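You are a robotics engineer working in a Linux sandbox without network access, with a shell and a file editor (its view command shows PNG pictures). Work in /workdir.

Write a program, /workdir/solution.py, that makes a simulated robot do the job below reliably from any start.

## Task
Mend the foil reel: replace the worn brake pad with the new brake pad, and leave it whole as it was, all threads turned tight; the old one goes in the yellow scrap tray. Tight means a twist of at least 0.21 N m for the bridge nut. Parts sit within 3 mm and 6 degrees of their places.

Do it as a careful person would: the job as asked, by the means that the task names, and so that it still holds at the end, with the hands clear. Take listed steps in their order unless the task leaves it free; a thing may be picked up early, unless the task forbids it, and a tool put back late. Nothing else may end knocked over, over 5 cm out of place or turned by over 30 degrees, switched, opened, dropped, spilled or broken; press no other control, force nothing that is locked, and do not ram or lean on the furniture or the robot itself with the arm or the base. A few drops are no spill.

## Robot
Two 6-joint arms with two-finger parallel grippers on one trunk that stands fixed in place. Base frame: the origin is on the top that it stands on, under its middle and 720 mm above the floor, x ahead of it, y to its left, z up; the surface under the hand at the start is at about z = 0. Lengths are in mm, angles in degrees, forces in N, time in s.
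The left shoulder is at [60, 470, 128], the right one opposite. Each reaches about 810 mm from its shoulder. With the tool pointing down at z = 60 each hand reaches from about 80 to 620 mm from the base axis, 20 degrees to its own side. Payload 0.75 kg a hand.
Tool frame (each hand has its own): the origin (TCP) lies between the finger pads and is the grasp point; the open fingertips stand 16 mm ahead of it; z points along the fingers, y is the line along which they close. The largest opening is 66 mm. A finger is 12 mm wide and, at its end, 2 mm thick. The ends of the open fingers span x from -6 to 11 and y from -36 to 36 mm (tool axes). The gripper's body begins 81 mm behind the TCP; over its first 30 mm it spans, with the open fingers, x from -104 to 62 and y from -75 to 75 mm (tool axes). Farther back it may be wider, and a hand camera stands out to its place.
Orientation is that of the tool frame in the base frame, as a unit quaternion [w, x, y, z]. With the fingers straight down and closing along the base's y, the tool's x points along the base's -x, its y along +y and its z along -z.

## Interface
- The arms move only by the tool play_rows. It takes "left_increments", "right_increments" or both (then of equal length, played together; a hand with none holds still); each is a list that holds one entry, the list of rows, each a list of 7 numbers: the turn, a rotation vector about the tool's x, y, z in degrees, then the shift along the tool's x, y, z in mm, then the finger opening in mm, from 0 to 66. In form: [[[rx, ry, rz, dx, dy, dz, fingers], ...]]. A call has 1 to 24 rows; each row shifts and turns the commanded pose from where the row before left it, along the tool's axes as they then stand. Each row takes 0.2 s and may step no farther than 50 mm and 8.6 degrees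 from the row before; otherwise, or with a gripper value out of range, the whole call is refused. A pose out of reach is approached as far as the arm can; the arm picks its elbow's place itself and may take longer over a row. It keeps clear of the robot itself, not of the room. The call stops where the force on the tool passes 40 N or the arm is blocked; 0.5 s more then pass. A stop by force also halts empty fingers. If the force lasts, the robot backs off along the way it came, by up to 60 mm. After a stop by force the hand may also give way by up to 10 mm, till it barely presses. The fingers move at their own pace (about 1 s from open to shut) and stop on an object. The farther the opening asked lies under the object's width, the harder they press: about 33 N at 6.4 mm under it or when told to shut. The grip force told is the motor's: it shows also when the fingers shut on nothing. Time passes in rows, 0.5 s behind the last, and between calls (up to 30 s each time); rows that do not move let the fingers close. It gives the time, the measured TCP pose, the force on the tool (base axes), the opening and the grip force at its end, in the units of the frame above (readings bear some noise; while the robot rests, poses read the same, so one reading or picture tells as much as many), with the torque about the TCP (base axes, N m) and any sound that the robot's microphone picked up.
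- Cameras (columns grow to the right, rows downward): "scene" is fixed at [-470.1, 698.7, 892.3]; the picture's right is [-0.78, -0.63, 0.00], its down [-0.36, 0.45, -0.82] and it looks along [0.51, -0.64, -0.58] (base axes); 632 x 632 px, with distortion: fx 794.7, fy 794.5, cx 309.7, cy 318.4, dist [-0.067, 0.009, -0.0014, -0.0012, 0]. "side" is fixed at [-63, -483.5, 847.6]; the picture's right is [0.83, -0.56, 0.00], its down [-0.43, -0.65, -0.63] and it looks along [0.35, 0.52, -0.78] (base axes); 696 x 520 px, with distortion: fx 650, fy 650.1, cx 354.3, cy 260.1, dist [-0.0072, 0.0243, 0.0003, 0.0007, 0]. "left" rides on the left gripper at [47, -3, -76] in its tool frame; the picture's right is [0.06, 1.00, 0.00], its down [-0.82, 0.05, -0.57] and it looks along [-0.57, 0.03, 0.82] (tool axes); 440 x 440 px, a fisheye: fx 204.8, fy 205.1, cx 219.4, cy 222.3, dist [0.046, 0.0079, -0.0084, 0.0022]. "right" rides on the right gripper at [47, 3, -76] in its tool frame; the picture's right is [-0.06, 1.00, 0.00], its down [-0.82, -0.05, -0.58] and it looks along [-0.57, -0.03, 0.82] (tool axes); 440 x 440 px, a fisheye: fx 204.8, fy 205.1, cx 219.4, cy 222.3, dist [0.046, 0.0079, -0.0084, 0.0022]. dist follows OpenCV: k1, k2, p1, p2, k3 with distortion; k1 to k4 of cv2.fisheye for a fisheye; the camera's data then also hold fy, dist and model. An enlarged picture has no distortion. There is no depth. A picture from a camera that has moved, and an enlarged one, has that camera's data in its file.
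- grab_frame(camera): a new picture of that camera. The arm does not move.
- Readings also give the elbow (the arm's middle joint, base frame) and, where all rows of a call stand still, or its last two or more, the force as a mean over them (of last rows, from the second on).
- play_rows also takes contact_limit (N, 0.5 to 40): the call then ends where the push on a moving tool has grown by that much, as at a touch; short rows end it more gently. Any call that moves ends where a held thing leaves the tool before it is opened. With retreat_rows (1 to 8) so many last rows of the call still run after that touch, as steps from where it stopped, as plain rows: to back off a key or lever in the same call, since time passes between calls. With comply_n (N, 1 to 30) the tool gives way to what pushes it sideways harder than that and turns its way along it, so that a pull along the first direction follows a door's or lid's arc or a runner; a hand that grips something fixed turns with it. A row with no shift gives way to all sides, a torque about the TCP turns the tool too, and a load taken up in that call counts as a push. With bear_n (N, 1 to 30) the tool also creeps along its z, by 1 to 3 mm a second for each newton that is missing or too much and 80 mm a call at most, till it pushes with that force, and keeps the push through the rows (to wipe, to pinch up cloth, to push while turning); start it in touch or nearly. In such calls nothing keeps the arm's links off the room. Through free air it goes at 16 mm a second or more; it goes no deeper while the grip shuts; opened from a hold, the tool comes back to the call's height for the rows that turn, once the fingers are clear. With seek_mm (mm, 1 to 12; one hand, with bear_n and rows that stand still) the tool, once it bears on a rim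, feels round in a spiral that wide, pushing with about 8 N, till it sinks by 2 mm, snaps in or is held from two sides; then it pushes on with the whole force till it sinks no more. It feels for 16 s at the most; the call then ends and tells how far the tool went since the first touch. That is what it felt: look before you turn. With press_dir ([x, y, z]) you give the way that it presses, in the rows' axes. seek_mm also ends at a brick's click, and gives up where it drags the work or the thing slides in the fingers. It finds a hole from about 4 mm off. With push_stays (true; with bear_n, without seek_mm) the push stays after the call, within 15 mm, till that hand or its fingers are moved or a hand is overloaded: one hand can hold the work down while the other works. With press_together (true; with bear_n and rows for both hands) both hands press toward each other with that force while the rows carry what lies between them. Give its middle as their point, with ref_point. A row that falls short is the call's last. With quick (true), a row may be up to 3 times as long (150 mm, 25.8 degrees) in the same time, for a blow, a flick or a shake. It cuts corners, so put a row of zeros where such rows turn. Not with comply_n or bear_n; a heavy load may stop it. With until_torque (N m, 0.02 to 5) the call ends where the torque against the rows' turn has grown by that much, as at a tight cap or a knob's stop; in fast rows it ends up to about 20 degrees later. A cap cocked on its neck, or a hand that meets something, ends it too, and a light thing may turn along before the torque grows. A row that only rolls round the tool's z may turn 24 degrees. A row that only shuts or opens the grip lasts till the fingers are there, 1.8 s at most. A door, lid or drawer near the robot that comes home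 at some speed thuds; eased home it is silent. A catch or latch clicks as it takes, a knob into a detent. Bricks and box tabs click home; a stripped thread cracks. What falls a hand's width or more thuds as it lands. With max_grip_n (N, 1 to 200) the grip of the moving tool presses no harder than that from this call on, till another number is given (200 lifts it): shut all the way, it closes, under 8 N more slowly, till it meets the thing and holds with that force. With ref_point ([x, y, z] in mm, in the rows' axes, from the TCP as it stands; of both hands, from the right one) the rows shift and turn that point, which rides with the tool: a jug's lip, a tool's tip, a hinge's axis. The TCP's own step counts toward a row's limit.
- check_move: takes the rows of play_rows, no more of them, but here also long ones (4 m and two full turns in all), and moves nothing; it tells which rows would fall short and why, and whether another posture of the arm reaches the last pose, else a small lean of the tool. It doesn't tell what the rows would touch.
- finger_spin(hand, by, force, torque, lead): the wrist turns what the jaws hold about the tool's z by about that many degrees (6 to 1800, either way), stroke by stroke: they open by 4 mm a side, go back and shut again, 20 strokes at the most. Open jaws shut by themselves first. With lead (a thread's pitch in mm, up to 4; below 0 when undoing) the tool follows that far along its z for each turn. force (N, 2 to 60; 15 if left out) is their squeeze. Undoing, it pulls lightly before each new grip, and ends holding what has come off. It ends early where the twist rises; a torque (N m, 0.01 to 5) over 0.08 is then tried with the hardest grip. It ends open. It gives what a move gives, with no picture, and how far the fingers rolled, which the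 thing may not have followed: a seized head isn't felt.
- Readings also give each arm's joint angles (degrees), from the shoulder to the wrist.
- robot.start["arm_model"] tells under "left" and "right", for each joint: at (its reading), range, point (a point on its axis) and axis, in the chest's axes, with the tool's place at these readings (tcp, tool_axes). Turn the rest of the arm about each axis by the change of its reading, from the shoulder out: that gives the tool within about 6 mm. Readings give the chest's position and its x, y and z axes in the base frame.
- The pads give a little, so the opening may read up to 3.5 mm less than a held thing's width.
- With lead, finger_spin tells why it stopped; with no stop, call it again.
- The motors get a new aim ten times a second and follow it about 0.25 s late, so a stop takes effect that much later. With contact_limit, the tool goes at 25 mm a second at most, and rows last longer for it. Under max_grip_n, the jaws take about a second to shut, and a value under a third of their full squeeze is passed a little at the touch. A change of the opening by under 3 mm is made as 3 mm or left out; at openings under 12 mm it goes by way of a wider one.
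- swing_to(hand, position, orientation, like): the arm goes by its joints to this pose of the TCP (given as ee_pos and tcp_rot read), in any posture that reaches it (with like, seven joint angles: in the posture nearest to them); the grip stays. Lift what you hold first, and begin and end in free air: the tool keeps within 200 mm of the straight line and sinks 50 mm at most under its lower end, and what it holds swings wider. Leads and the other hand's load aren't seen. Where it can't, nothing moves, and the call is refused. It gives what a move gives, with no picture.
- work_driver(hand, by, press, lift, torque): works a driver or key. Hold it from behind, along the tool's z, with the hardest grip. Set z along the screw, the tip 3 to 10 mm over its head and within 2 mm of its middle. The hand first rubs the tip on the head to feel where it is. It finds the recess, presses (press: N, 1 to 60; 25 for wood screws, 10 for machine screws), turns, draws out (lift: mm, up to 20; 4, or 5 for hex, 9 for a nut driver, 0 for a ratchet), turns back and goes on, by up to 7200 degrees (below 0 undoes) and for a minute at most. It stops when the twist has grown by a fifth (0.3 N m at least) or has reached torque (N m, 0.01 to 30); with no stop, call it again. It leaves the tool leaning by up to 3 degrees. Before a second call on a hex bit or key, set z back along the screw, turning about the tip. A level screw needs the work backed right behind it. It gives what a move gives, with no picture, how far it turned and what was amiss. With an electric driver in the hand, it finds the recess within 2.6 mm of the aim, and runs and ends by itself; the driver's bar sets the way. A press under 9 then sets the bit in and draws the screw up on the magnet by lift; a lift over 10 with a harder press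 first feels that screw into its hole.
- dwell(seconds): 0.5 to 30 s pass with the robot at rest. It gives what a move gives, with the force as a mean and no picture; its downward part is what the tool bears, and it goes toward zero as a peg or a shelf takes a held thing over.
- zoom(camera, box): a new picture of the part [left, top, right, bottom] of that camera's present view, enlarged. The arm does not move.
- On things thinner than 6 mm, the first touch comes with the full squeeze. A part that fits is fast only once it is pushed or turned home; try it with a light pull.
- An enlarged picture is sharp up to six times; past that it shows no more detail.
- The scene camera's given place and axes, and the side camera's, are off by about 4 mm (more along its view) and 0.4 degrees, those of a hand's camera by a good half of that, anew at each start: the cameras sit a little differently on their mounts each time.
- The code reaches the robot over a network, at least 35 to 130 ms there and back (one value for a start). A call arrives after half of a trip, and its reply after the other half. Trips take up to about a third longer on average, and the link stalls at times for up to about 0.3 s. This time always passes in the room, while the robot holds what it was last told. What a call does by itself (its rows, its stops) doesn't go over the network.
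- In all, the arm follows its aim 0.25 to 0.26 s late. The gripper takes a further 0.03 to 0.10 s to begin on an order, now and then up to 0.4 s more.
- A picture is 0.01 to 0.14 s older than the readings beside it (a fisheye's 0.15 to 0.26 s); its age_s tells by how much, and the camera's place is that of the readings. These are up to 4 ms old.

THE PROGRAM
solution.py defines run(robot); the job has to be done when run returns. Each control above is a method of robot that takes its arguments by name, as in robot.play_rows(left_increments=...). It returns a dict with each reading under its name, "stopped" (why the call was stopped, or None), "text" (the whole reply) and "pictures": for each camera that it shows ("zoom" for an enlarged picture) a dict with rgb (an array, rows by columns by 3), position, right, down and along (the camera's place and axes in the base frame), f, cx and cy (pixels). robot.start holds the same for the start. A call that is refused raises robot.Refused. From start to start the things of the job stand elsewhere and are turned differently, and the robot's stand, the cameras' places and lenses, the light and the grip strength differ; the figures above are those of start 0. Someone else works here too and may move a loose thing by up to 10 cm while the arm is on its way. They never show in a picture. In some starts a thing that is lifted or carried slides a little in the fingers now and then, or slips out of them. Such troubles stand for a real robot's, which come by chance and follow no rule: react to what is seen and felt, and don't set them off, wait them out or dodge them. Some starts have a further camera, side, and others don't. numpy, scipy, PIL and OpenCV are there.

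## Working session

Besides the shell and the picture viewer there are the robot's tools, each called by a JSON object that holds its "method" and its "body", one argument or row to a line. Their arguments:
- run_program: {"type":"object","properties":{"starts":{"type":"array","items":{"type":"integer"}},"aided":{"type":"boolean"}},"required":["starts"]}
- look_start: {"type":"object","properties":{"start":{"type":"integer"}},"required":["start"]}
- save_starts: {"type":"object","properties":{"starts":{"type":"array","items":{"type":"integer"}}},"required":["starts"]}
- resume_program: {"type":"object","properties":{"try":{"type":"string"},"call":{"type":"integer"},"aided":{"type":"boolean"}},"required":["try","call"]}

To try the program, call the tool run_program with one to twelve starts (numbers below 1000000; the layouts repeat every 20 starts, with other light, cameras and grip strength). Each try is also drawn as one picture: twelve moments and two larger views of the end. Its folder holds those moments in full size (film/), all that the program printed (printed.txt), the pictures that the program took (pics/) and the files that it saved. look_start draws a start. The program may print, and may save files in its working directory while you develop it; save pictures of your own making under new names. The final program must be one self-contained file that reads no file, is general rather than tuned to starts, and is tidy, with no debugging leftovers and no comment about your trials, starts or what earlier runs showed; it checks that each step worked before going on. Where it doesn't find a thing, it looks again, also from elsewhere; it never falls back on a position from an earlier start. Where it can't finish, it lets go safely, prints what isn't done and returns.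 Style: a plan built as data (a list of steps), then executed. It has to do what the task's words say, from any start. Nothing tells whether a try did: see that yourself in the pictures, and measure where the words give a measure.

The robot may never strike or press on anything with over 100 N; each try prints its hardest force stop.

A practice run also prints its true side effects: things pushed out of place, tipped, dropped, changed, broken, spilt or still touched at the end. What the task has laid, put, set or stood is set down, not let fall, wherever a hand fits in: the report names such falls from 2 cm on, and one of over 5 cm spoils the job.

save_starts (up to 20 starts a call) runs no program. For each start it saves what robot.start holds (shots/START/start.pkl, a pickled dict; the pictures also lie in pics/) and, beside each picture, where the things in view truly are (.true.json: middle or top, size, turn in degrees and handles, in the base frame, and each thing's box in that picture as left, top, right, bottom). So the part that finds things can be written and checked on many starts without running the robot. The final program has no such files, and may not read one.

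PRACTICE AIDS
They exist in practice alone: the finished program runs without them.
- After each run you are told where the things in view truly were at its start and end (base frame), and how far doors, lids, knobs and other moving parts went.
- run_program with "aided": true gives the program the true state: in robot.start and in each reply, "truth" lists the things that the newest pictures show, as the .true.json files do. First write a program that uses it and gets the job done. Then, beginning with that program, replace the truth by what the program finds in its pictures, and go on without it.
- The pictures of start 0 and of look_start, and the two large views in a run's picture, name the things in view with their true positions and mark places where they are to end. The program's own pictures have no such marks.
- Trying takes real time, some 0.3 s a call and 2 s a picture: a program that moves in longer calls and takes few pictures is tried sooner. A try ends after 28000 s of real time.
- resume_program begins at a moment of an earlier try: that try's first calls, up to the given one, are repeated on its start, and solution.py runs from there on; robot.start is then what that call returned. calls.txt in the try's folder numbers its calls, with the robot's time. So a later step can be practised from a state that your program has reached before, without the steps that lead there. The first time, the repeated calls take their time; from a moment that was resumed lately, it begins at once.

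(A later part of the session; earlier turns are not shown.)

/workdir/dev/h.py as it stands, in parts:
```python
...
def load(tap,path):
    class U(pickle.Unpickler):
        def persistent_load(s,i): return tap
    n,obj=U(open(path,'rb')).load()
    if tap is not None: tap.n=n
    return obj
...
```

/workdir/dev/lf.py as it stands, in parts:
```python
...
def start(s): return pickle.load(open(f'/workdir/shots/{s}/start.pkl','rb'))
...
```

```bash
cd /workdir; cat dev/h.py; cat dev/x1.py; cat dev/lf.py; cat dev/ts.py; cat solution.py; ls runs
```

```text
# development harness: call counting, logging, checkpoints
import sys,pickle,os,time,json
import numpy as np,cv2
np.set_printoptions(precision=2,suppress=True,linewidth=200)
class Tap:
    def __init__(s,robot,n=0): s._r=robot; s.n=n; s.start=robot.start; s.Refused=robot.Refused; s.pic=None; s.truth=robot.start.get('truth'); s.f=open('tap.txt','w')
    def __getattr__(s,k):
        if k.startswith('_'): raise AttributeError(k)
        def call(**a):
            try: r=getattr(s._r,k)(**a)
            except s._r.Refused as e:
                s.n+=1; s.f.write(f'== {s.n} {k} REFUSED {e}\n'); raise
            s.n+=1
            s.f.write(f'== {s.n} {k} { {x:(y if not x.endswith("increments") else len(y[0])) for x,y in a.items()} } stopped={r["stopped"]}\n{r["text"]}\n'); s.f.flush()
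            if r.get('truth'): s.truth=r['truth']
            if r.get('pictures'): s.pic=list(r['pictures'].values())[0]
            return r
        return call
class P(pickle.Pickler):
    def persistent_id(s,o): return 'robot' if isinstance(o,Tap) else None
def save(tap,name,obj):
    with open(f'ck_{name}.pkl','wb') as f: P(f).dump((tap.n,obj))
    print('CHECKPOINT',name,'call',tap.n)
def load(tap,path):
    class U(pickle.Unpickler):
        def persistent_load(s,i): return tap
    n,obj=U(open(path,'rb')).load()
    if tap is not None: tap.n=n
    return obj
def draw(view,fits,k=2,raw=None):
    from lib import apply
    im=cv2.resize(np.clip(view.rgb,0,255).astype(np.uint8),None,fx=k,fy=k,interpolation=cv2.INTER_CUBIC)
    for f in fits:
        if f is None or not f.count: continue
        uv=view.project(apply(f.seen,f.points)) if hasattr(f,'seen') else view.pixels(apply(f.pose,f.points))
        for u,p in zip(uv,f.matches):
            cv2.circle(im,tuple(int(x) for x in ((u+.5)*k-.5)*8),6,(0,255,0) if p>.5 else (255,0,255),-1,cv2.LINE_AA,3)
    return im
def montage(ims,cols,name):
    ims=list(ims); H=max(i.shape[0] for i in ims); W=max(i.shape[1] for i in ims)
    ims=[cv2.copyMakeBorder(i,0,H-i.shape[0],0,W-i.shape[1],0) for i in ims]
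    while len(ims)%cols: ims.append(np.zeros_like(ims[0]))
    cv2.imwrite(name,np.vstack([np.hstack(ims[i:i+cols]) for i in range(0,len(ims),cols)])[:,:,::-1])
def brief(r,h):
    return f"t={r['time_s']} stop={r['stopped']} F={r[h+'_force']} T={r[h+'_ft_torque']} open={r[h+'_opening']} gf={r[h+'_gripper_force']} q={r[h+'_joint angles']} "+' | '.join(l for l in r['text'].split('\n') if not l.startswith(('left_','right_','time_s','chest')) and 'joints allow' not in l)
from lib import *; from h import *
shots=[]
def snap(a,tag,robot):
    v=a.look(); shots.append(dict(tag=tag,view=v,pose=a.pose,mount=a.mount,opening=a.opening,truth=robot.truth,side=a.side,pic=robot.pic)); return v
def tr(robot,n): return [(t['centre'],t['yaw'],t['tilt']) for t in robot.truth if n in t['name']]
def undo(robot,a,at):
    z=140.5
    def goal(): return downward(at+[0,0,z],yaw_of(a.pose))
    a.set_grip(40); a.move(downward(at+[0,0,160]),check=True); a.settle(downward(at+[0,0,160]),1,3); a.move(goal(),step=6)
    for i in range(10):
        a.set_grip(40); a.roll(-165*a.sign-a.q[5]); a.settle(goal(),1.2,2)
        a.set_grip(20,max_grip_n=200); a.roll(330*a.sign,1.1); z=min(z+1.1,147.5)
        if i>=5:
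            p=a.pose; a.move(raised(p,4),step=2,free=False); up=a.pose[2,3]-p[2,3]; print('   pull',i,round(up,2))
            if up>2.5: break
            a.move(p,free=False)
    a.move(raised(a.pose,25),step=6); a.roll(60-a.q[5])
def down(a,G,over=3):
    a.move(raised(G,25)); a.settle(raised(G,25),1,3); a.move(raised(G,-over),step=5,free=False); print('  down',gap(a.pose,G)[:3])
import sys,glob; sys.path.insert(0,'/workdir/dev')
from x1 import *
def truth(s):
    d={}
    for f in glob.glob(f'/workdir/shots/{s}/**/*.true.json',recursive=True):
        t=json.load(open(f)); t=t if isinstance(t,list) else t.get('things',t)
        for o in t:
            if 'centre' in o or o['name'] not in d: d[o['name']]=o
    return d
def tpose(o,dy=90):
    c=o.get('centre',o.get('top')); return frame([c[0],c[1],0],(0,0,o['yaw']+dy))
def start(s): return pickle.load(open(f'/workdir/shots/{s}/start.pkl','rb'))
if __name__=='__main__':
    ims=[]
    for s,cam in ((0,'side'),(6,'side'),(5,'scene'),(17,'side'),(3,'scene'),(19,'side')):
        v=View(start(s)['pictures'][cam]); d=truth(s)
        f=Fit(v,whole_reel(),tpose(d['bridge bar']),spread(8,8,8,.4,.4,.4),WIDE); v.pose=tpose(d['bridge bar'])@inv(f.pose)@v.pose
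        T=tpose(d['leaflet']); im=np.clip(v.rgb,0,255).astype(np.uint8).copy(); print(s,f.support)
        for y in (-210,210):
            for x,z,c in ((-96.5,0,(255,0,0)),(96.5,0,(0,255,0)),(0,265,(0,0,255)),(40,265,(255,0,255))): cv2.circle(im,tuple(int(x) for x in v.pixels(apply(T,[x,y,z]))),3,c,-1)
        ims.append(im)
    montage(ims,3,'/workdir/pics/lf.png')
from lf import *
import time
sel=[int(a) for a in sys.argv[2:]] or range(20); cams=sys.argv[1].split(',')
for s in sel:
    st=start(s); d=truth(s); V=[View(st['pictures'][c]) for c in cams if c in st['pictures']]; out=f'{s:3d} {len(V)}'
    for th,n in zip(fixtures(),('bridge bar','leaflet','yellow scrap tray','new brake pad')):
        t=time.time(); q,P=search(V,th,(0,-340),(760 if th.name=='leaflet' else 560,340)); g=gap(P,tpose(d[n]))
        yaw=(g[5]+90)%180-90 if th.name!='new pad' else 0
        out+=f' | {th.name[:4]} {q:.2f} {g[0]:5.0f}{g[1]:5.0f}{yaw:5.1f} {time.time()-t:.1f}s'+('  ' if np.hypot(*g[:2])<20 else '!!')
        if th.name=='reel':
            for v in V:
                f=Fit(v,th.shape,P,v.doubt_at(P),WIDE)
                if f.support>.5: v.pose=P@inv(f.pose)@v.pose; v.doubt=PLACED_CAMERA
    print(out,flush=True)
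import sys,re; sys.path.insert(0,'/workdir/dev')
from x1 import *
def run(robot):
    robot=Tap(robot); A,W=load(robot,'/workdir/runs/018_start6/ck_stack.pkl'); c=W[:3,3]; S=stand_shape()
    a=A['left']; a.set_grip(58); top=c+[0,0,121]
    a.move(downward(c+[0,0,160],-62)); f=a.learn(a.look(),S,W,FINE)
    a.move(downward(c+[0,0,62],-62),step=10)
    for off in (0,-8,-14,-20,-26,-32,-38,8,14,20,26,32,40,48):
        G=downward(c+[0,0,26],-62)@frame((-off,0,0)); H=raised(G,34)
        a.move(raised(a.pose,60-a.pose[2,3]),H,step=8); a.settle(H,.7,3)
        ok=a.move(G,step=2,free=False); print(off,ok,'spindle top in tool',apply(inv(a.pose),top),'tcp z',a.pose[2,3].round(1),a.reply['left_force'])
002_start1
003_start1
004_start1
005_start10
005_start2
005_start4
005_start9
006_start1
006_start6
006_start8
006_start9
007_start11
007_start14
007_start2
007_start7
008_start2
008_start7
009_start2
010_start3
010_start6
011_start6
012_start6
013_start6
014_start6
015_start6
016_start6
017_start6
018_start6
019_start6
020_start6
021_start6
```

View /workdir/start0/pics/000_scene.png

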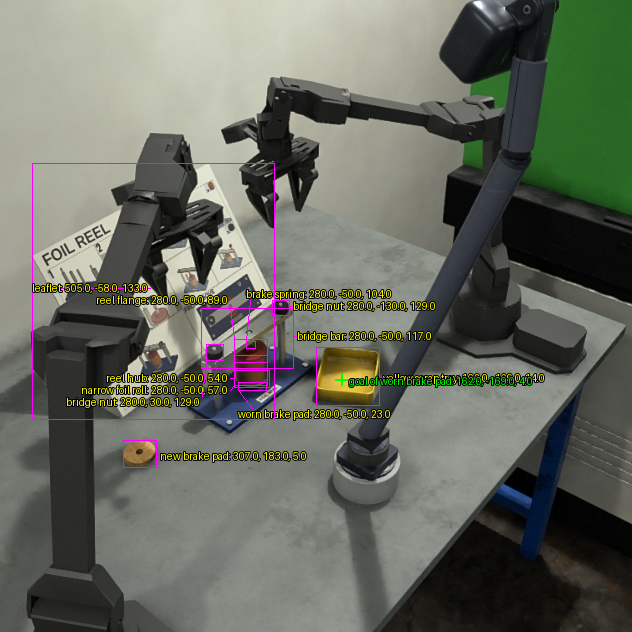

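```bash
cd /workdir; ls runs/010_start6 runs/017_start6 runs/018_start6 runs/020_start6 | head -80; for r in 010_start6 017_start6 018_start6 019_start6 020_start6; do echo "=== $r"; cat runs/$r/solution.py 2>/dev/null | head -70; done
```

```text
runs/010_start6:
calls.txt
ck_atnut.pkl
ck_cal.pkl
film
film.png
m.png
pics
printed.txt
solution.py
tap.txt

runs/017_start6:
calls.txt
ck_bar.pkl
ck_nuts.pkl
film
film.png
m.png
pics
printed.txt
shots.pkl
solution.py
tap.txt

runs/018_start6:
calls.txt
ck_stack.pkl
film
film.png
m.png
pics
printed.txt
shots.pkl
solution.py
tap.txt
z_flange_held.png
z_flange_on.png
z_flange_table.png
z_hub_held.png
z_hub_on.png
z_hub_table.png
z_pad_on-90.png
z_pad_on0.png
z_roll_held.png
z_roll_on.png
z_roll_table.png
z_spring_held.png
z_spring_on.png
z_spring_table.png
zz.png

runs/020_start6:
Z.pkl
calls.txt
film
film.png
h0.png
h1.png
pics
printed.txt
solution.py
tap.txt
=== 010_start6
import sys,re; sys.path.insert(0,'/workdir/dev')
from lib import *; from h import *
def run(robot):
    robot=Tap(robot)
    c=[t for t in robot.truth if t['name']=='bridge bar'][0]['centre']; W=frame([c[0],c[1],0])
    A={h:Arm(robot,h) for h in ('left','right')}; S=whole_reel(); ims=[]
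    for a in A.values():
        p=a.pose[:3,3]; a.move(downward([230,a.sign*max(300,abs(p[1])),p[2]]),downward([200,a.sign*330,200],a.sign*-30),check=True)
        a.mount,sup=a.find_mount(a.look())
        rows=a.rows_to([a.aim]); T=a.chain.forward(a.aim)[0]; rows=[]
        for G in (downward([230,a.sign*80,200]),downward([0,a.sign*80,200])):
            d=untwist(inv(T)@G); rows.append([*map(float,d[3:]),*map(float,d[:3]),66]); T=G
        print(robot.check_move(**{a.side+'_increments':[rows]})['text'][:110])
    for a in A.values():
        s=a.sign
        for i,(p,yaw) in enumerate((((10,130,200),0),((10,90,180),-40),((10,80,165),20))):
            a.move(downward(W[:3,3]+np.array(p)*[1,s,1],s*yaw),check=True); v=a.look(); T=a.pose
            f=a.learn(v,S,W,WIDE if i==0 else NEAR); ims.append(draw(v,[f],1))
        G=downward(W[:3,3]+[0,s*80,160],0); a.move(G); n=robot.n; print('settle',a.settle(G),robot.n-n)
        v=a.look(); T=a.pose; f=a.learn(v,S,W,FINE); print(f.support,gap(a.pose,T)); ims.append(draw(v,[f],1))
        if a.side=='left': a.move(downward([200,a.sign*330,200],a.sign*-30))
    save(robot,'cal',(A,W))
    a=A['right']; G=downward(W[:3,3]+[0,-80,140.5],0); a.set_grip(44); n=robot.n; a.settle(raised(G,18)); a.move(G,step=6); print('down',gap(G,a.pose),a.settle(G),robot.n-n)
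    v=a.look(); T=a.pose; f=a.learn(v,S,W,FINE); print(f.support,gap(a.pose,T)); ims.append(draw(v,[f],1)); a.settle(G)
    save(robot,'atnut',(A,W))
    montage(ims,4,'m.png')
    for i in range(3):
        r=robot.finger_spin(hand='right',by=-720,force=20,torque=.6,lead=-1.25); a.read(r); print(brief(r,'right')); print(gap(a.pose,G)); a.look()
        print([ (t['name'],t['centre'],t['yaw']) for t in robot.truth if 'nut' in t['name']])
        if a.opening<30: break
=== 017_start6
import sys,re; sys.path.insert(0,'/workdir/dev')
from x1 import *
def relax(a):
    aim=a.q+a.trail; a.play(a.rows_to([aim]),aim,False)
def run(robot):
    robot=Tap(robot); A,W=load(robot,'/workdir/runs/010_start6/ck_cal.pkl'); c=W[:3,3]; S=whole_reel()
    for a in A.values():
        if not hasattr(a,'trail'): a.trail=a.aim-a.q-(a.play-a.SLACK); del a.play
    A['right'].move(downward([200,-330,200],30))
    for a,spot in ((A['left'],(150,300)),(A['right'],(260,-300))):
        at=c+[0,80*a.sign,0]; z=143
        def goal(): return downward(at+[0,0,z],yaw_of(a.pose))
        a.set_grip(42); a.move(downward(at+[0,0,165]),check=True); f=a.learn(snap(a,'nut on',robot),S,W,FINE); print(f.support)
        a.settle(downward(at+[0,0,165]),1,3); a.move(goal(),step=6); a.settle(goal(),.8,3)
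        for i in range(10):
            if i: a.set_grip(42)
            g0=gap(a.pose,goal())
            if i%2==0: relax(a)
            g1=gap(a.pose,goal()); a.roll(-165*a.sign-a.q[5]); g2=gap(a.pose,goal()); n=robot.n; a.settle(goal(),1.2,2); n=robot.n-n
            g3=gap(a.pose,goal()); a.set_grip(20,max_grip_n=200); o=a.opening
            if i%2==0: relax(a)
            ok=a.roll(330*a.sign,1.1); z=min(z+1.1,150); g4=gap(a.pose,goal())
            print(i,'open',g0[:3],'relax',g1[:3],'back',g2[:3],n,g3[:3],o,ok,g4[:3])
            if i>=5:
                p=a.pose; a.move(raised(p,4),step=2,free=False); up=a.pose[2,3]-p[2,3]; print('   pull',i,round(up,2))
                if up>2.5: break
                a.move(p,free=False)
        a.move(raised(a.pose,25),step=6); a.roll(60-a.q[5]); snap(a,'nut held',robot)
        a.move(downward([*spot,175])); down(a,downward([*spot,20.5])); a.set_grip(45); snap(a,'nut down',robot)
        a.move(downward([*spot,60]),step=10); snap(a,'nut table',robot); a.move(downward([200,330*a.sign,200])); snap(a,'nut far',robot); print(tr(robot,'nut'))
    save(robot,'nuts',(A,W))
    a=A['right']; S=stand_shape(); a.set_grip(50)
    G=downward(c+[0,0,129],90); a.move(raised(G,50),check=True); f=a.learn(snap(a,'bar on',robot),S,W,FINE); a.settle(raised(G,30)); a.move(G,step=6); a.settle(G,.8,3); snap(a,'bar open',robot)
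    a.set_grip(20); print('bar grip',a.opening,gap(a.pose,G)); a.move(raised(G,25),step=3); print('bar up',gap(a.pose,raised(G,25)),a.reply['right_force']); snap(a,'bar held',robot); print(tr(robot,'bar'))
    a.move(raised(G,40),downward([380,-250,170],90)); snap(a,'bar held2',robot); down(a,downward([380,-250,17.5],90)); a.set_grip(50); a.move(downward([380,-250,70],90),step=10); snap(a,'bar table',robot);print(tr(robot,'bar'))
    a.move(downward([380,-250,180],90)); snap(a,'bar far',robot)
    for yaw in (0,90): a.move(downward(c+[0,0,160],yaw)); f=a.learn(snap(a,'stack',robot),S,W,FINE); print(f.support); robot.zoom(camera='right',box=[160,90,280,210])
    save(robot,'bar',(A,W))
    pickle.dump(shots,open('shots.pkl','wb')); montage([draw(s['view'],[],1) for s in shots],4,'m.png')
=== 018_start6
import sys,re; sys.path.insert(0,'/workdir/dev')
from x1 import *
def run(robot):
    robot=Tap(robot); A,W=load(robot,'/workdir/runs/017_start6/ck_bar.pkl'); c=W[:3,3]; S=stand_shape()
    a=A['right']
    def zoom(a,tag):
        r=robot.zoom(camera=a.side,box=[140,100,300,260]); cv2.imwrite(f'z_{tag}.png',r['pictures']['zoom']['rgb'][:,:,::-1])
    for name,side,bottom,tips,w,spot in (('spring','right',96,100.5,19,(260,-190)),('flange','right',82,89.5,28,(320,-390)),('roll','right',32,64,54,(420,-440)),('hub','left',27,62,22,(310,400))):
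        if side!=a.side: a.move(downward([250,-330,200],0)); a=A[side]
        a.set_grip(min(66,w+18)); G=downward(c+[0,0,tips+16],0); H=downward(c+[0,0,165],0)
        a.move(H,check=True); f=a.learn(snap(a,name+' on',robot),S,W,FINE); zoom(a,name+'_on'); a.settle(H,1,3); a.move(G,step=10); print(name,f.support,'arrive',gap(a.pose,G),a.settle(G,.8,3)); snap(a,name+' open',robot)
        a.set_grip(max(w-9,12.5)); print(' grip',a.opening,gap(a.pose,G),a.reply[side+'_gripper_force'])
        up=raised(G,130-bottom); ok=a.move(up,step=8); print(' up',ok,gap(a.pose,up),a.reply[side+'_force']); snap(a,name+' held',robot); zoom(a,name+'_held'); print(tr(robot,name))
        top=raised(G,150-bottom); a.move(top,downward([*spot,top[2,3]]),check=True); snap(a,name+' held2',robot);print(tr(robot,name))
        down(a,downward([*spot,tips+16-bottom])); a.set_grip(min(66,w+18)); snap(a,name+' down',robot); a.move(downward([*spot,tips+16-bottom+45]),step=10); snap(a,name+' table',robot); zoom(a,name+'_table'); print(tr(robot,name))
        a.move(downward([*spot,170])); snap(a,name+' far',robot)
    for yaw in (0,-90): a.move(downward(c+[0,0,160],yaw)); f=a.learn(snap(a,'pad on',robot),S,W,FINE); print(f.support); zoom(a,f'pad_on{yaw}')
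    save(robot,'stack',(A,W))
    pickle.dump(shots,open('shots.pkl','wb')); montage([draw(s['view'],[],1)[20:330,60:380] for s in shots],7,'m.png')
=== 019_start6
import sys,re; sys.path.insert(0,'/workdir/dev')
from x1 import *
def run(robot):
    robot=Tap(robot); A,W=load(robot,'/workdir/runs/018_start6/ck_stack.pkl'); c=W[:3,3]; S=stand_shape()
    a=A['left']; a.set_grip(64); Z=[]
    cams={k:View(robot.grab_frame(camera=k)['pictures'][k]) for k in ('scene','side')}
    for yaw in (-90,-45,0,45,90,-135):
        a.move(downward(c+[-20,40,190],yaw))
        for k,v in cams.items():
            u=v.pixels(a.pose[:3,3]+[0,0,80]); h=125 if k=='side' else 135
            r=robot.zoom(camera=k,box=[int(max(0,u[0]-h)),int(max(0,u[1]-h)),int(u[0]+h),int(u[1]+h)]); Z.append((k,yaw,View(r['pictures']['zoom']),a.pose))
    pickle.dump(Z,open('Z.pkl','wb'))
    for yaw,pitch in ((45,0),(-45,0),(0,-20),(0,20),(45,15),(-45,15),(45,-15),(-45,-15)):
        G=downward(c+[0,0,19.5],yaw,pitch)@frame((0,0,-16)); H=raised(G,125)
        a.move(raised(a.pose,5),H); f=a.learn(a.look(),S,W,FINE); a.settle(H,1,3); a.move(raised(G,60),step=10); a.settle(raised(G,60),1,3)
        ok=a.move(G,step=3,free=False); g=gap(a.pose,G); F=a.reply['left_force']
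        a.move(shifted(G,-np.r_[0,0,4]),step=3,free=False); print(yaw,pitch,ok,g,F,'then',gap(a.pose,G)[:3],a.reply['left_force']); snap(a,'low',robot)
        a.move(raised(G,30),H,step=12)
    montage([draw(s['view'],[],1) for s in shots],4,'m.png')
=== 020_start6
import sys,re; sys.path.insert(0,'/workdir/dev')
from x1 import *
def run(robot):
    robot=Tap(robot); A,W=load(robot,'/workdir/runs/018_start6/ck_stack.pkl'); c=W[:3,3]; S=stand_shape()
    a=A['left']; a.set_grip(64); Z=[]
    cams={k:View(robot.grab_frame(camera=k)['pictures'][k]) for k in ('scene','side')}
    for yaw in (-135,-90,-45,0,45,90):
        a.move(downward(c+[-20,40,190],yaw))
        for k,v in cams.items():
            u=v.pixels(a.pose[:3,3]+[0,0,80]); h=125 if k=='side' else 135
            r=robot.zoom(camera=k,box=[int(max(0,u[0]-h)),int(max(0,u[1]-h)),int(u[0]+h),int(u[1]+h)]); Z.append((k,yaw,View(r['pictures']['zoom']),a.pose))
    pickle.dump(Z,open('Z.pkl','wb'))
    for yaw,pitch in ((45,0),(-45,0),(0,-20),(0,20),(45,15),(-45,15),(45,-15),(-45,-15)):
        G=downward(c+[0,0,19.5],yaw,pitch)@frame((0,0,-16)); H=raised(G,125)
        a.move(raised(a.pose,5),H); f=a.learn(a.look(),S,W,FINE); a.settle(H,1,3); a.move(raised(G,60),step=10); a.settle(raised(G,60),1,3)
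        ok=a.move(G,step=3,free=False); g=gap(a.pose,G); F=a.reply['left_force']
        a.move(shifted(G,-np.r_[0,0,4]),step=3,free=False); print(yaw,pitch,ok,g,F,'then',gap(a.pose,G)[:3],a.reply['left_force']); snap(a,'low',robot)
        a.move(raised(G,30),H,step=12)
    montage([draw(s['view'],[],1) for s in shots],4,'m.png')
```

```bash
cd /workdir; cat runs/018_start6/printed.txt | head -80; head -c 2500 runs/018_start6/tap.txt; tail -5 runs/018_start6/calls.txt
```

```text
spring 0.7274561099064967 arrive [ 0.71  1.74  2.88  0.56 -0.36  0.2 ] 0.7910608452205813
 grip 17.5 [ 1.15 -0.15 -0.63  0.08  0.2  -0.03] 32.9
 up True [-0.65 -0.58 -4.5  -0.63  0.52 -0.13] [0.8, 1.0, -4.8]
[([228.0, 0.0, 134.0], -90.0, 1)]
[([254.0, -191.0, 162.0], -90.0, 1)]
  down [0.72 1.01 0.88]
[([260.0, -188.0, 8.0], -89.0, 0)]
flange 0.7463345193066419 arrive [-0.74 -2.55  1.12  0.23 -0.34  0.06] 0.6765481543809533
 grip 26.9 [ 0.95  0.22 -0.24 -0.25  0.21 -0.21] 32.7
 up True [ 0.6   1.13 -5.06 -0.51  0.3  -0.28] [1.5, 2.5, -3.8]
[([229.0, 2.0, 133.0], -90.0, 0)]
[([314.0, -389.0, 161.0], -90.0, 1)]
  down [ 1.98 -0.27  2.45]
[([321.0, -384.0, 7.0], -90.0, 0)]
roll 0.7471027841368303 arrive [-0.97 -3.92  3.16 -0.2   0.14 -0.16] 1.277782819154535
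 grip 53.2 [ 1.66  0.41  1.37  0.12 -0.09  0.19] 28.2
 up True [-0.04  1.65  0.16 -0.14 -0.03 -0.24] [-3.6, -10.1, -5.0]
[([229.0, 2.0, 154.0], -89.0, 0)]
[([412.0, -440.0, 170.0], -89.0, 1)]
  down [ 0.4  -0.35  3.51]
[([418.0, -439.0, 25.0], -89.0, 0)]
hub 0.7391135224489833 arrive [ 0.28 -0.54  4.22  0.1   0.02  0.16] 0.7218277960246254
 grip 23.1 [-0.24  0.18 -1.79  0.1   0.14  0.14] 32.5
 up True [-0.72  0.46 -9.18  0.49  0.1   0.23] [-2.0, 5.8, -4.2]
[([230.0, 1.0, 150.0], -88.0, 0)]
[([309.0, 403.0, 182.0], -89.0, 1)]
  down [-0.28 -0.31  0.99]
[([310.0, 400.0, 27.0], -89.0, 0)]
0.7465183279754066
0.7717513209139019
CHECKPOINT stack call 334
== 209 play_rows {'right_increments': 1} stopped=None
time_s: 294.4
left_ee_pos: [196.4, 329.9, 203.7]
left_tcp_rot: [-0.004, -0.001, 1.0, -0.018]
left_force: [0.2, 0.3, 0.0]
left_mean force: [-0.12, 0.0, -0.19]
left_ft_torque: [0.02, -0.02, 0.01]
left_opening: 45.1
left_gripper_force: 0.1
left_joint angles: [43.9, -31.9, 0.0, 124.0, 1.9, 86.9, 43.9]
left_elbow: [-18.2, 545.0, 413.8]
right_ee_pos: [233.8, -6.8, 157.2]
right_tcp_rot: [-0.023, -0.701, 0.713, 0.01]
right_force: [2.5, 9.1, -0.6]
right_mean force: [3.5, 10.19, 0.95]
right_ft_torque: [-0.07, -0.02, -0.07]
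right_opening: 36.8
right_gripper_force: 0.0
right_joint angles: [68.6, 30.0, 0.0, 60.3, 2.1, 91.7, -20.5]
right_elbow: [134.1, -282.1, 357.9]
right joints allow a turn about the tool's z of: [190.0, -150.0]
chest position: [-0.2, -0.1, 127.8]
chest axes: [[1.0, 0.0, 0.0], [0.0, 1.0, 0.0], [0.0, 0.0, 1.0]]
== 210 check_move {'right_increments': 13} stopped=None
every row is in reach
== 211 play_rows {'right_increments': 13} stopped=None
time_s: 297.8
left_ee_pos: [196.4, 329.9, 203.7]
left_tcp_rot: [-0.004, -0.001, 1.0, -0.018]
left_force: [-0.4, 0.7, -0.5]
left_ft_torque: [-0.01, 0.01, 0.04]
left_opening: 45.1
left_gripper_force: 0.1
left_joint angles: [43.9, -31.9, 0.0, 124.0, 1.9, 86.9, 43.9]
left_elbow: [-18.2, 545.0, 413.8]
right_ee_pos: [233.2, -6.8, 168.8]
right_tcp_rot: [-0.024, 0.003, 1.0, 0.0]
right_force: [2.4, 3.5, -2.1]
right_ft_torque: [0.06, -0.13, 0.05]
right_opening: 36.8
right_gripper_force: 0.0
right_joint angles: [68.4, 29.2, 0.0, 59.4, 2.6, 92.5, 68.9]
right_elbow: [133.0, -286.0, 361.0]
right joints allow a turn about the tool's z of: [100.0, -240.0]
chest position: [-0.2, -0.1, 127.8]
chest axes: [[1.0, 0.0, 0.0], [0.0, 1.0, 0.0], [0.0, 0.0, 1.0]]
== 212 grab_frame {'camera': 'right'} stopped=None
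taken
== 213 zoom {'camera': 'right', 'box': [140, 100, 300, 260]} stopped=None
2.34 times; it has an f, cx and cy of its own
== 214 play_rows {'right_increments': 1} stopped=None
time_s: 299.2
left_ee_pos: [196.4, 329.9, 203.7]
left_tcp_rot: [-0.004, -0.001, 1.0, -0.018]
left_force: [0.2, 0.1, -0.9]
left_ft_torque: [0.0, 0.0, 0.02]
left_opening: 45.1
left_gripper_force: 0.0
left_joint angles: [43.9, -31.9, 0.0, 124.0, 1.9, 86.9, 43.9]
left_elbow: [-18.2, 545.0, 413.8]
right_ee_pos: [232.9, -8.7, 169.2]
right_tcp_rot: [-0.025, 0.007, 1.0, -0.005]
right_force: [1.7, 3.8, -1.1]
right_ft_torque: [0.06, -0.02, 0.01]
right_opening: 36.8
right_gripper_force: 0.1
right_joint angles: [6330 420.8 s grab_frame
331 421.0 s zoom
332 424.2 s play_rows
333 424.6 s grab_frame
334 424.8 s zoom
```

View /workdir/runs/018_start6/m.png

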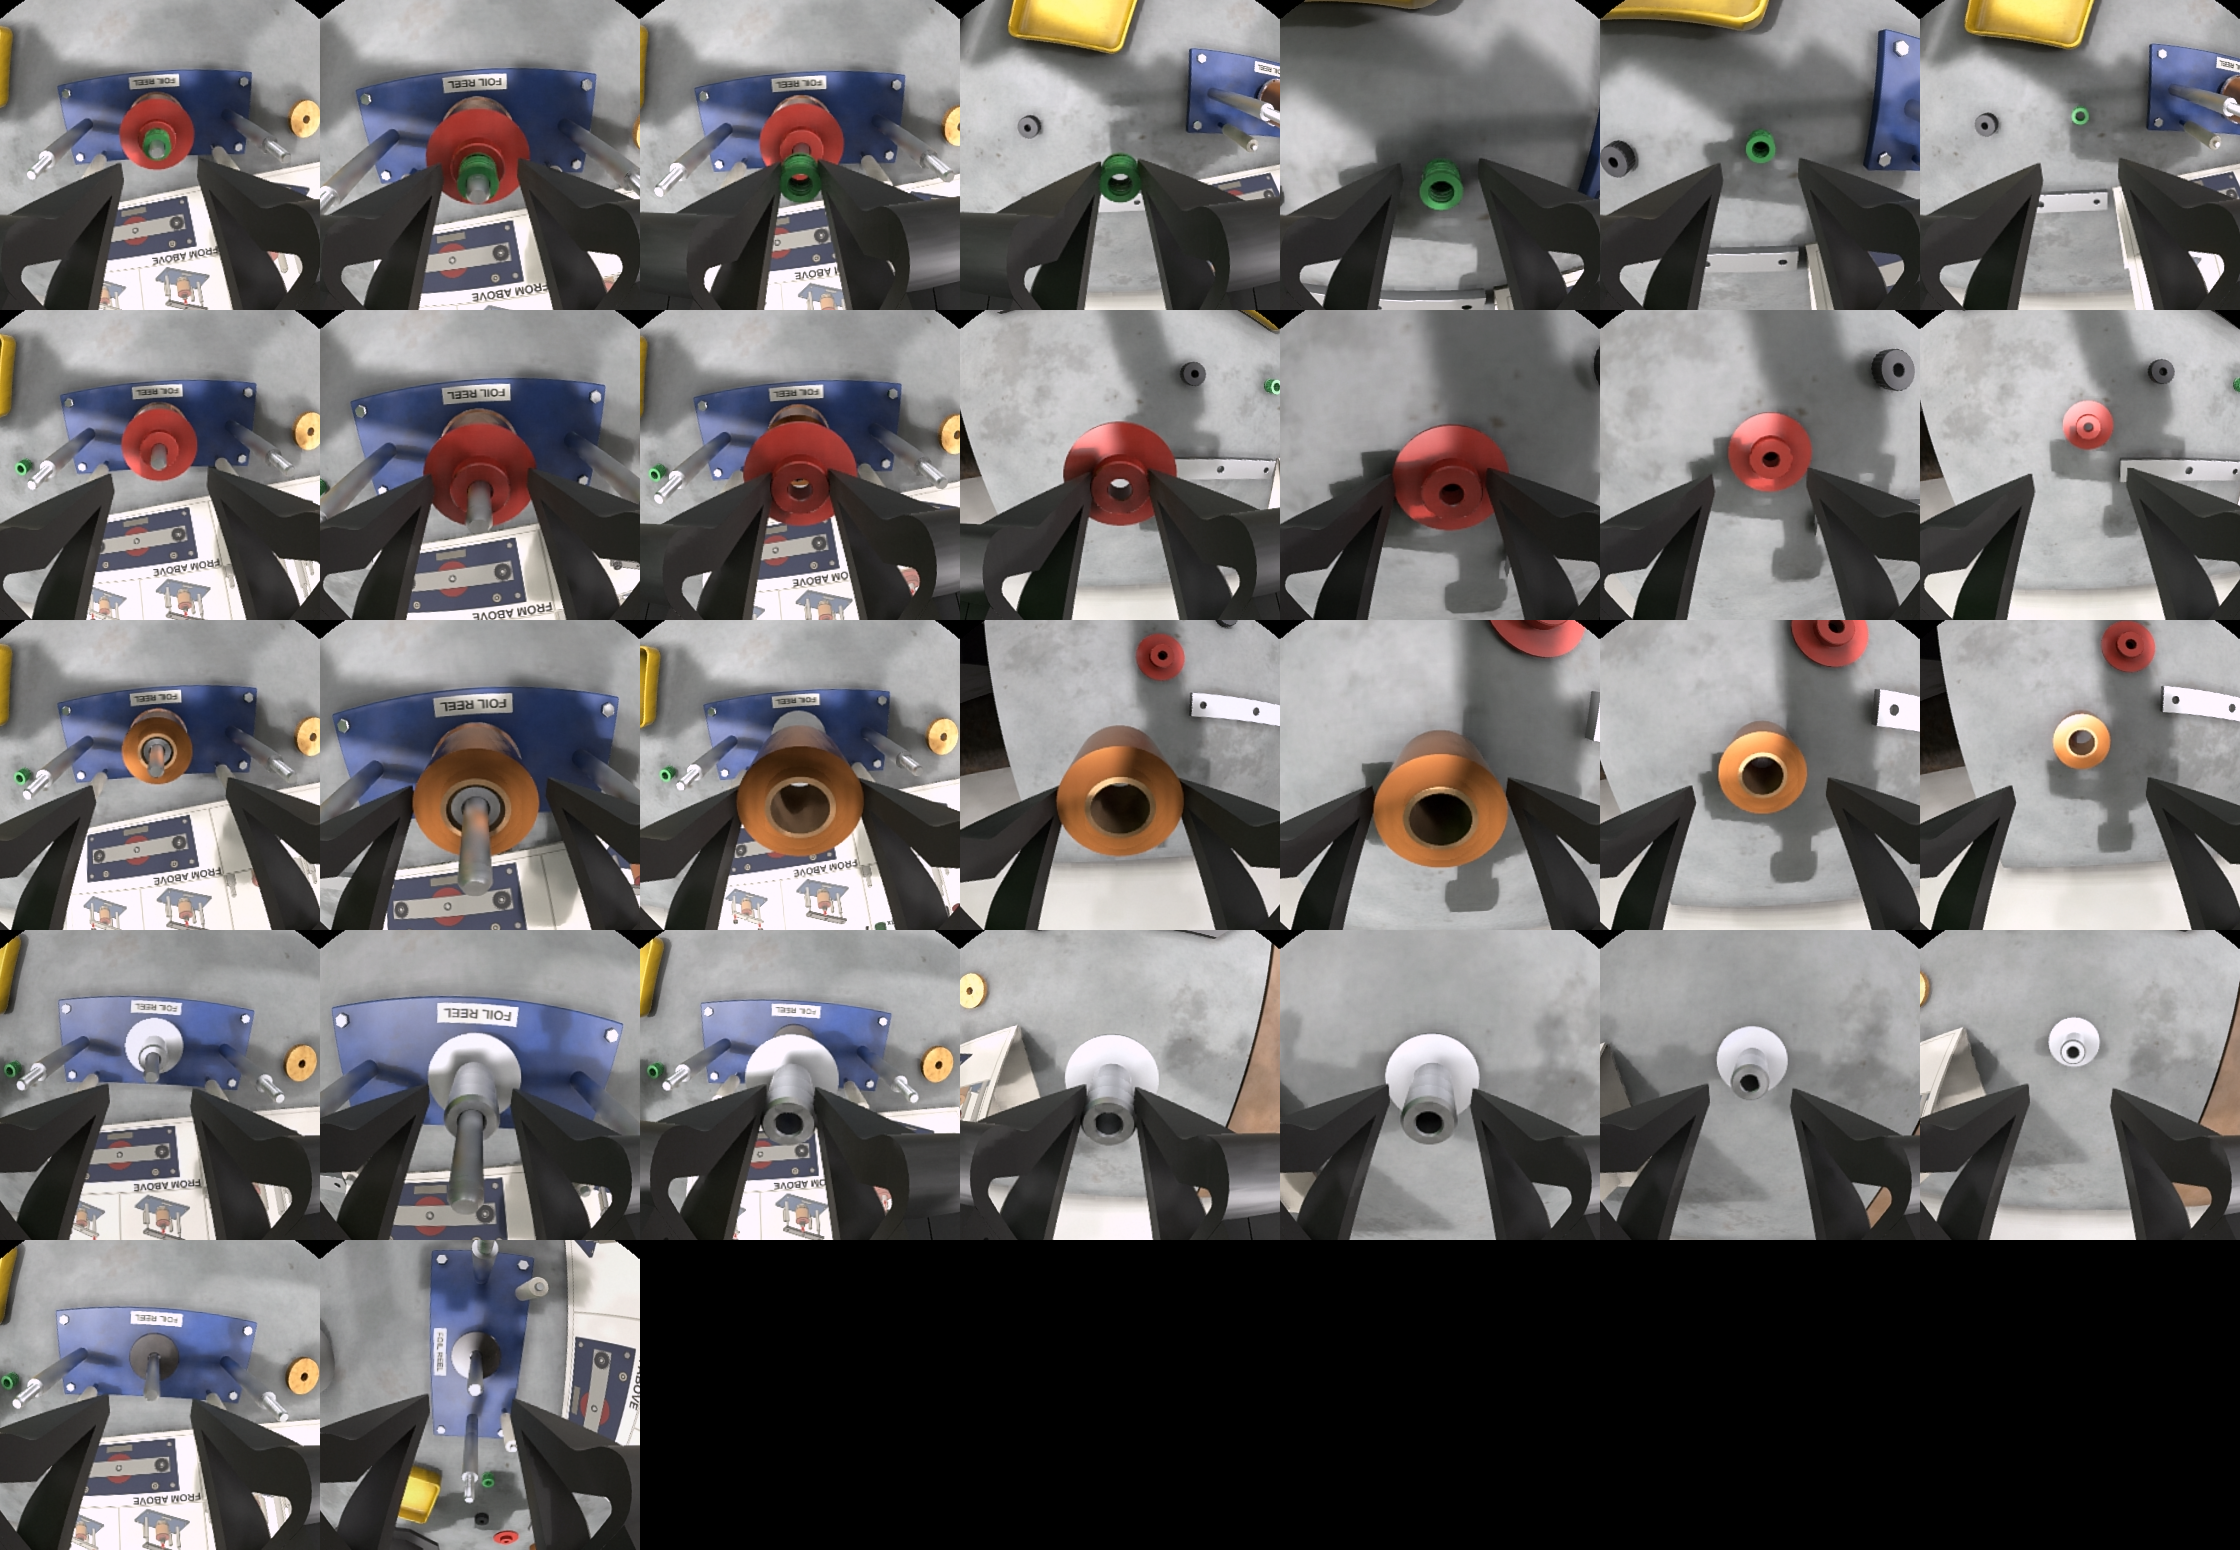

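```bash
cd /workdir; cat runs/020_start6/printed.txt; cat runs/021_start6/printed.txt; cat runs/016_start6/solution.py; cat runs/016_start6/printed.txt | head -60; python - <<'E'
import pickle,numpy as np
s=pickle.load(open('/workdir/shots/0/start.pkl','rb'))
print(s.keys()); print(s['arm_model']); print(s['text'])
E
```

```text
45 0 True [ 0.28 -0.39  6.43  0.02 -0.12 -0.05] [1.5, -1.0, 11.8] then [ 0.66 -1.2   6.65] [0.2, 1.6, 13.5]
-45 0 True [ 0.55  0.11  6.66 -0.72 -0.31  0.39] [0.5, -1.5, 13.2] then [ 0.83 -0.4   6.68] [-0.6, 0.7, 14.5]
Traceback (most recent call last):
  File "solution.py", line 15, in run
    a.move(raised(a.pose,5),H); f=a.learn(a.look(),S,W,FINE); a.settle(H,1,3); a.move(raised(G,60),step=10); a.settle(raised(G,60),1,3)
    ~~~~~~^^^^^^^^^^^^^^^^^^^^
  File "/workdir/dev/lib.py", line 547, in move
    raise Trouble(f'the {self.side} arm cannot reach {goals[-1][:3, 3].round()}')
lib.Trouble: the left arm cannot reach [225.   0. 160.]
0 True spindle top in tool [  1.83  -1.45 -76.73] tcp z 44.3 [-1.3, 8.0, 20.7]
-8 True spindle top in tool [ -6.37   0.24 -74.2 ] tcp z 46.6 [-2.5, 5.6, 21.3]
-14 True spindle top in tool [-15.58  -0.06 -73.48] tcp z 47.1 [-3.9, 11.3, 21.0]
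-20 True spindle top in tool [-16.32   0.53 -73.6 ] tcp z 46.8 [-2.5, 7.0, 24.9]
-26 True spindle top in tool [-24.04   0.03 -85.87] tcp z 34.7 [-0.8, 4.3, 12.0]
-32 True spindle top in tool [-31.44  -0.04 -85.46] tcp z 35.2 [0.0, 2.1, 11.1]
-38 True spindle top in tool [-35.94  -0.14 -85.85] tcp z 34.8 [4.9, -10.1, 12.1]
8 True spindle top in tool [ 10.1    1.33 -73.77] tcp z 47.5 [-1.5, 8.1, 21.9]
14 True spindle top in tool [ 13.41  -0.   -73.81] tcp z 47.4 [-4.4, 7.3, 24.2]
20 True spindle top in tool [ 22.86   0.05 -83.76] tcp z 37.6 [-0.6, 1.7, 16.1]
26 True spindle top in tool [ 26.88  -0.48 -83.29] tcp z 37.9 [-0.7, 1.6, 14.5]
32 True spindle top in tool [ 34.06   0.22 -82.99] tcp z 38.5 [2.1, -2.1, 15.6]
40 False spindle top in tool [ 38.6    0.24 -59.74] tcp z 61.8 [-2.2, 6.2, -0.8]
48 False spindle top in tool [ 38.79  -0.35 -57.47] tcp z 62.4 [-1.8, 7.3, -1.3]
import sys,re; sys.path.insert(0,'/workdir/dev')
from x1 import *
def run(robot):
    robot=Tap(robot); A,W=load(robot,'/workdir/runs/015_start6/ck_nuts.pkl'); c=W[:3,3]
    for a,spot in ((A['left'],(140,220)),):
        undo(robot,a,c+[0,80*a.sign,0]); snap(a,'nut held',robot)
        a.move(downward([*spot,175])); down(a,downward([*spot,18.5])); a.set_grip(45); snap(a,'nut down',robot)
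        a.move(downward([*spot,60]),step=10); snap(a,'nut table',robot); a.move(downward([200,330*a.sign,200])); snap(a,'nut far',robot); print(tr(robot,'nut'))
    save(robot,'nuts',(A,W))
    a=A['right']; S=stand_shape(); a.set_grip(50)
    G=downward(c+[0,0,129],90); a.move(raised(G,50),check=True); f=a.learn(snap(a,'bar on',robot),S,W,FINE); a.settle(raised(G,30)); a.move(G,step=6); a.settle(G,.8,3); snap(a,'bar open',robot)
    a.set_grip(20); print('bar grip',a.opening,gap(a.pose,G)); a.move(raised(G,25),step=3); print('bar up',gap(a.pose,raised(G,25)),a.reply['right_force']); snap(a,'bar held',robot); print(tr(robot,'bar'))
    a.move(raised(G,40),downward([350,-300,170],90)); snap(a,'bar held2',robot); down(a,downward([350,-300,17.5],90)); a.set_grip(50); a.move(downward([350,-300,70],90),step=10); snap(a,'bar table',robot);print(tr(robot,'bar'))
    a.move(downward([350,-300,180],90)); snap(a,'bar far',robot)
    for yaw in (0,90): a.move(downward(c+[0,0,160],yaw)); f=a.learn(snap(a,'stack',robot),S,W,FINE); print(f.support); robot.zoom(camera='right',box=[160,90,280,210])
    save(robot,'bar',(A,W))
    pickle.dump(shots,open('shots.pkl','wb')); montage([draw(s['view'],[],1) for s in shots],4,'m.png')
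   pull 5 0.38
   pull 6 1.78
   pull 7 1.1
   pull 8 2.38
   pull 9 2.68
  down [20.25 -3.15 -0.86]
[([230.0, 80.0, 128.0], -111.0, 0), ([169.0, -345.0, 7.0], -165.0, 0)]
CHECKPOINT nuts call 285
bar grip 29.7 [-0.87 -0.4  -1.56  0.11  0.4   0.03]
bar up [ -0.78  -0.07 -24.11  -1.36   0.71   0.28] [-3.5, -7.8, -32.5]
[([230.0, 0.0, 119.0], -90.0, 2)]
  down [ 1.44 -0.17 -0.04]
[([230.0, 0.0, 117.0], -90.0, 0)]
0.45007188883875343
0.5132870801816916
CHECKPOINT bar call 317
dict_keys(['stopped', 'text', 'time_s', 'left_ee_pos', 'left_tcp_rot', 'left_force', 'left_ft_torque', 'left_opening', 'left_gripper_force', 'left_joint angles', 'left_elbow', 'right_ee_pos', 'right_tcp_rot', 'right_force', 'right_ft_torque', 'right_opening', 'right_gripper_force', 'right_joint angles', 'right_elbow', 'chest position', 'chest axes', 'pictures', 'arm_model'])
{'left': {'at': [60.65, 21.58, 0.0, 48.41, 0.06, 111.27, 60.42], 'range': [[-175.0, 175.0], [-104.0, 70.0], [0.0, 0.0], [2.0, 178.0], [-175.0, 175.0], [-105.0, 126.0], [-175.0, 175.0]], 'point': [[60.0, 470.0, -48.0], [60.0, 470.0, 0.0], [60.0, 470.0, 0.0], [141.2, 325.5, 257.1], [233.4, 161.7, 325.5], [279.4, 79.8, 359.8], [278.2, 81.8, 255.0]], 'axis': [[0.0, 0.0, -1.0], [0.8716, 0.4902, 0.0], [0.0, 0.0, 0.0], [0.8716, 0.4902, 0.0], [-0.4606, 0.819, -0.3422], [0.8718, 0.4899, -0.0009], [0.0116, -0.0187, 0.9998]], 'slides': [False, False, False, False, False, False, False], 'tcp': [277.2, 83.6, 160.1], 'tool_axes': [[-0.9999, 0.0035, 0.0108], [0.0037, 0.9998, 0.0187], [-0.0108, 0.0187, -0.9998]]}, 'right': {'at': [49.94, 6.85, 0.0, 69.7, 0.09, 104.62, 49.63], 'range': [[-175.0, 175.0], [-104.0, 70.0], [0.0, 0.0], [2.0, 178.0], [-175.0, 175.0], [-105.0, 126.0], [-175.0, 175.0]], 'point': [[60.0, -470.0, -48.0], [60.0, -470.0, 0.0],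 [60.0, -470.0, 0.0], [121.1, -397.4, 290.8], [246.3, -248.5, 337.3], [308.9, -174.1, 360.6], [307.4, -175.6, 255.9]], 'axis': [[0.0, 0.0, 1.0], [-0.7653, 0.6436, 0.0], [0.0, 0.0, 0.0], [-0.7653, 0.6436, 0.0], [0.626, 0.7443, 0.2327], [-0.7656, 0.6434, 0.0015], [-0.0142, -0.0146, -0.9998]], 'slides': [False, False, False, False, False, False, False], 'tcp': [306.1, -177.0, 160.9], 'tool_axes': [[-0.9999, -0.0048, 0.0135], [-0.005, 0.9999, -0.0146], [-0.0134, -0.0146, -0.9998]]}}
time_s: 0.0
left_ee_pos: [277.1, 83.6, 288.1]
left_tcp_rot: [-0.005, 0.002, 1.0, 0.009]
left_force: [0.4, -0.1, -0.1]
left_ft_torque: [0.02, 0.0, -0.01]
left_opening: 66.0
left_gripper_force: 0.0
left_joint angles: [60.6, 21.6, 0.0, 48.4, 0.1, 111.3, 60.4]
left_elbow: [141.1, 325.9, 384.8]
right_ee_pos: [306.0, -177.0, 288.9]
right_tcp_rot: [-0.007, -0.003, 1.0, -0.007]
right_force: [0.6, 0.5, 0.4]
right_ft_torque: [-0.01, 0.0, 0.03]
right_opening: 66.0
right_gripper_force: 0.0
right_joint angles: [49.9, 6.8, 0.0, 69.7, 0.1, 104.6, 49.6]
right_elbow: [121.2, -397.0, 419.0]
chest position: [-0.0, 0.1, 128.0]
chest axes: [[1.0, 0.0004, 0.0], [-0.0004, 1.0, 0.0], [0.0, 0.0, 1.0]]
```

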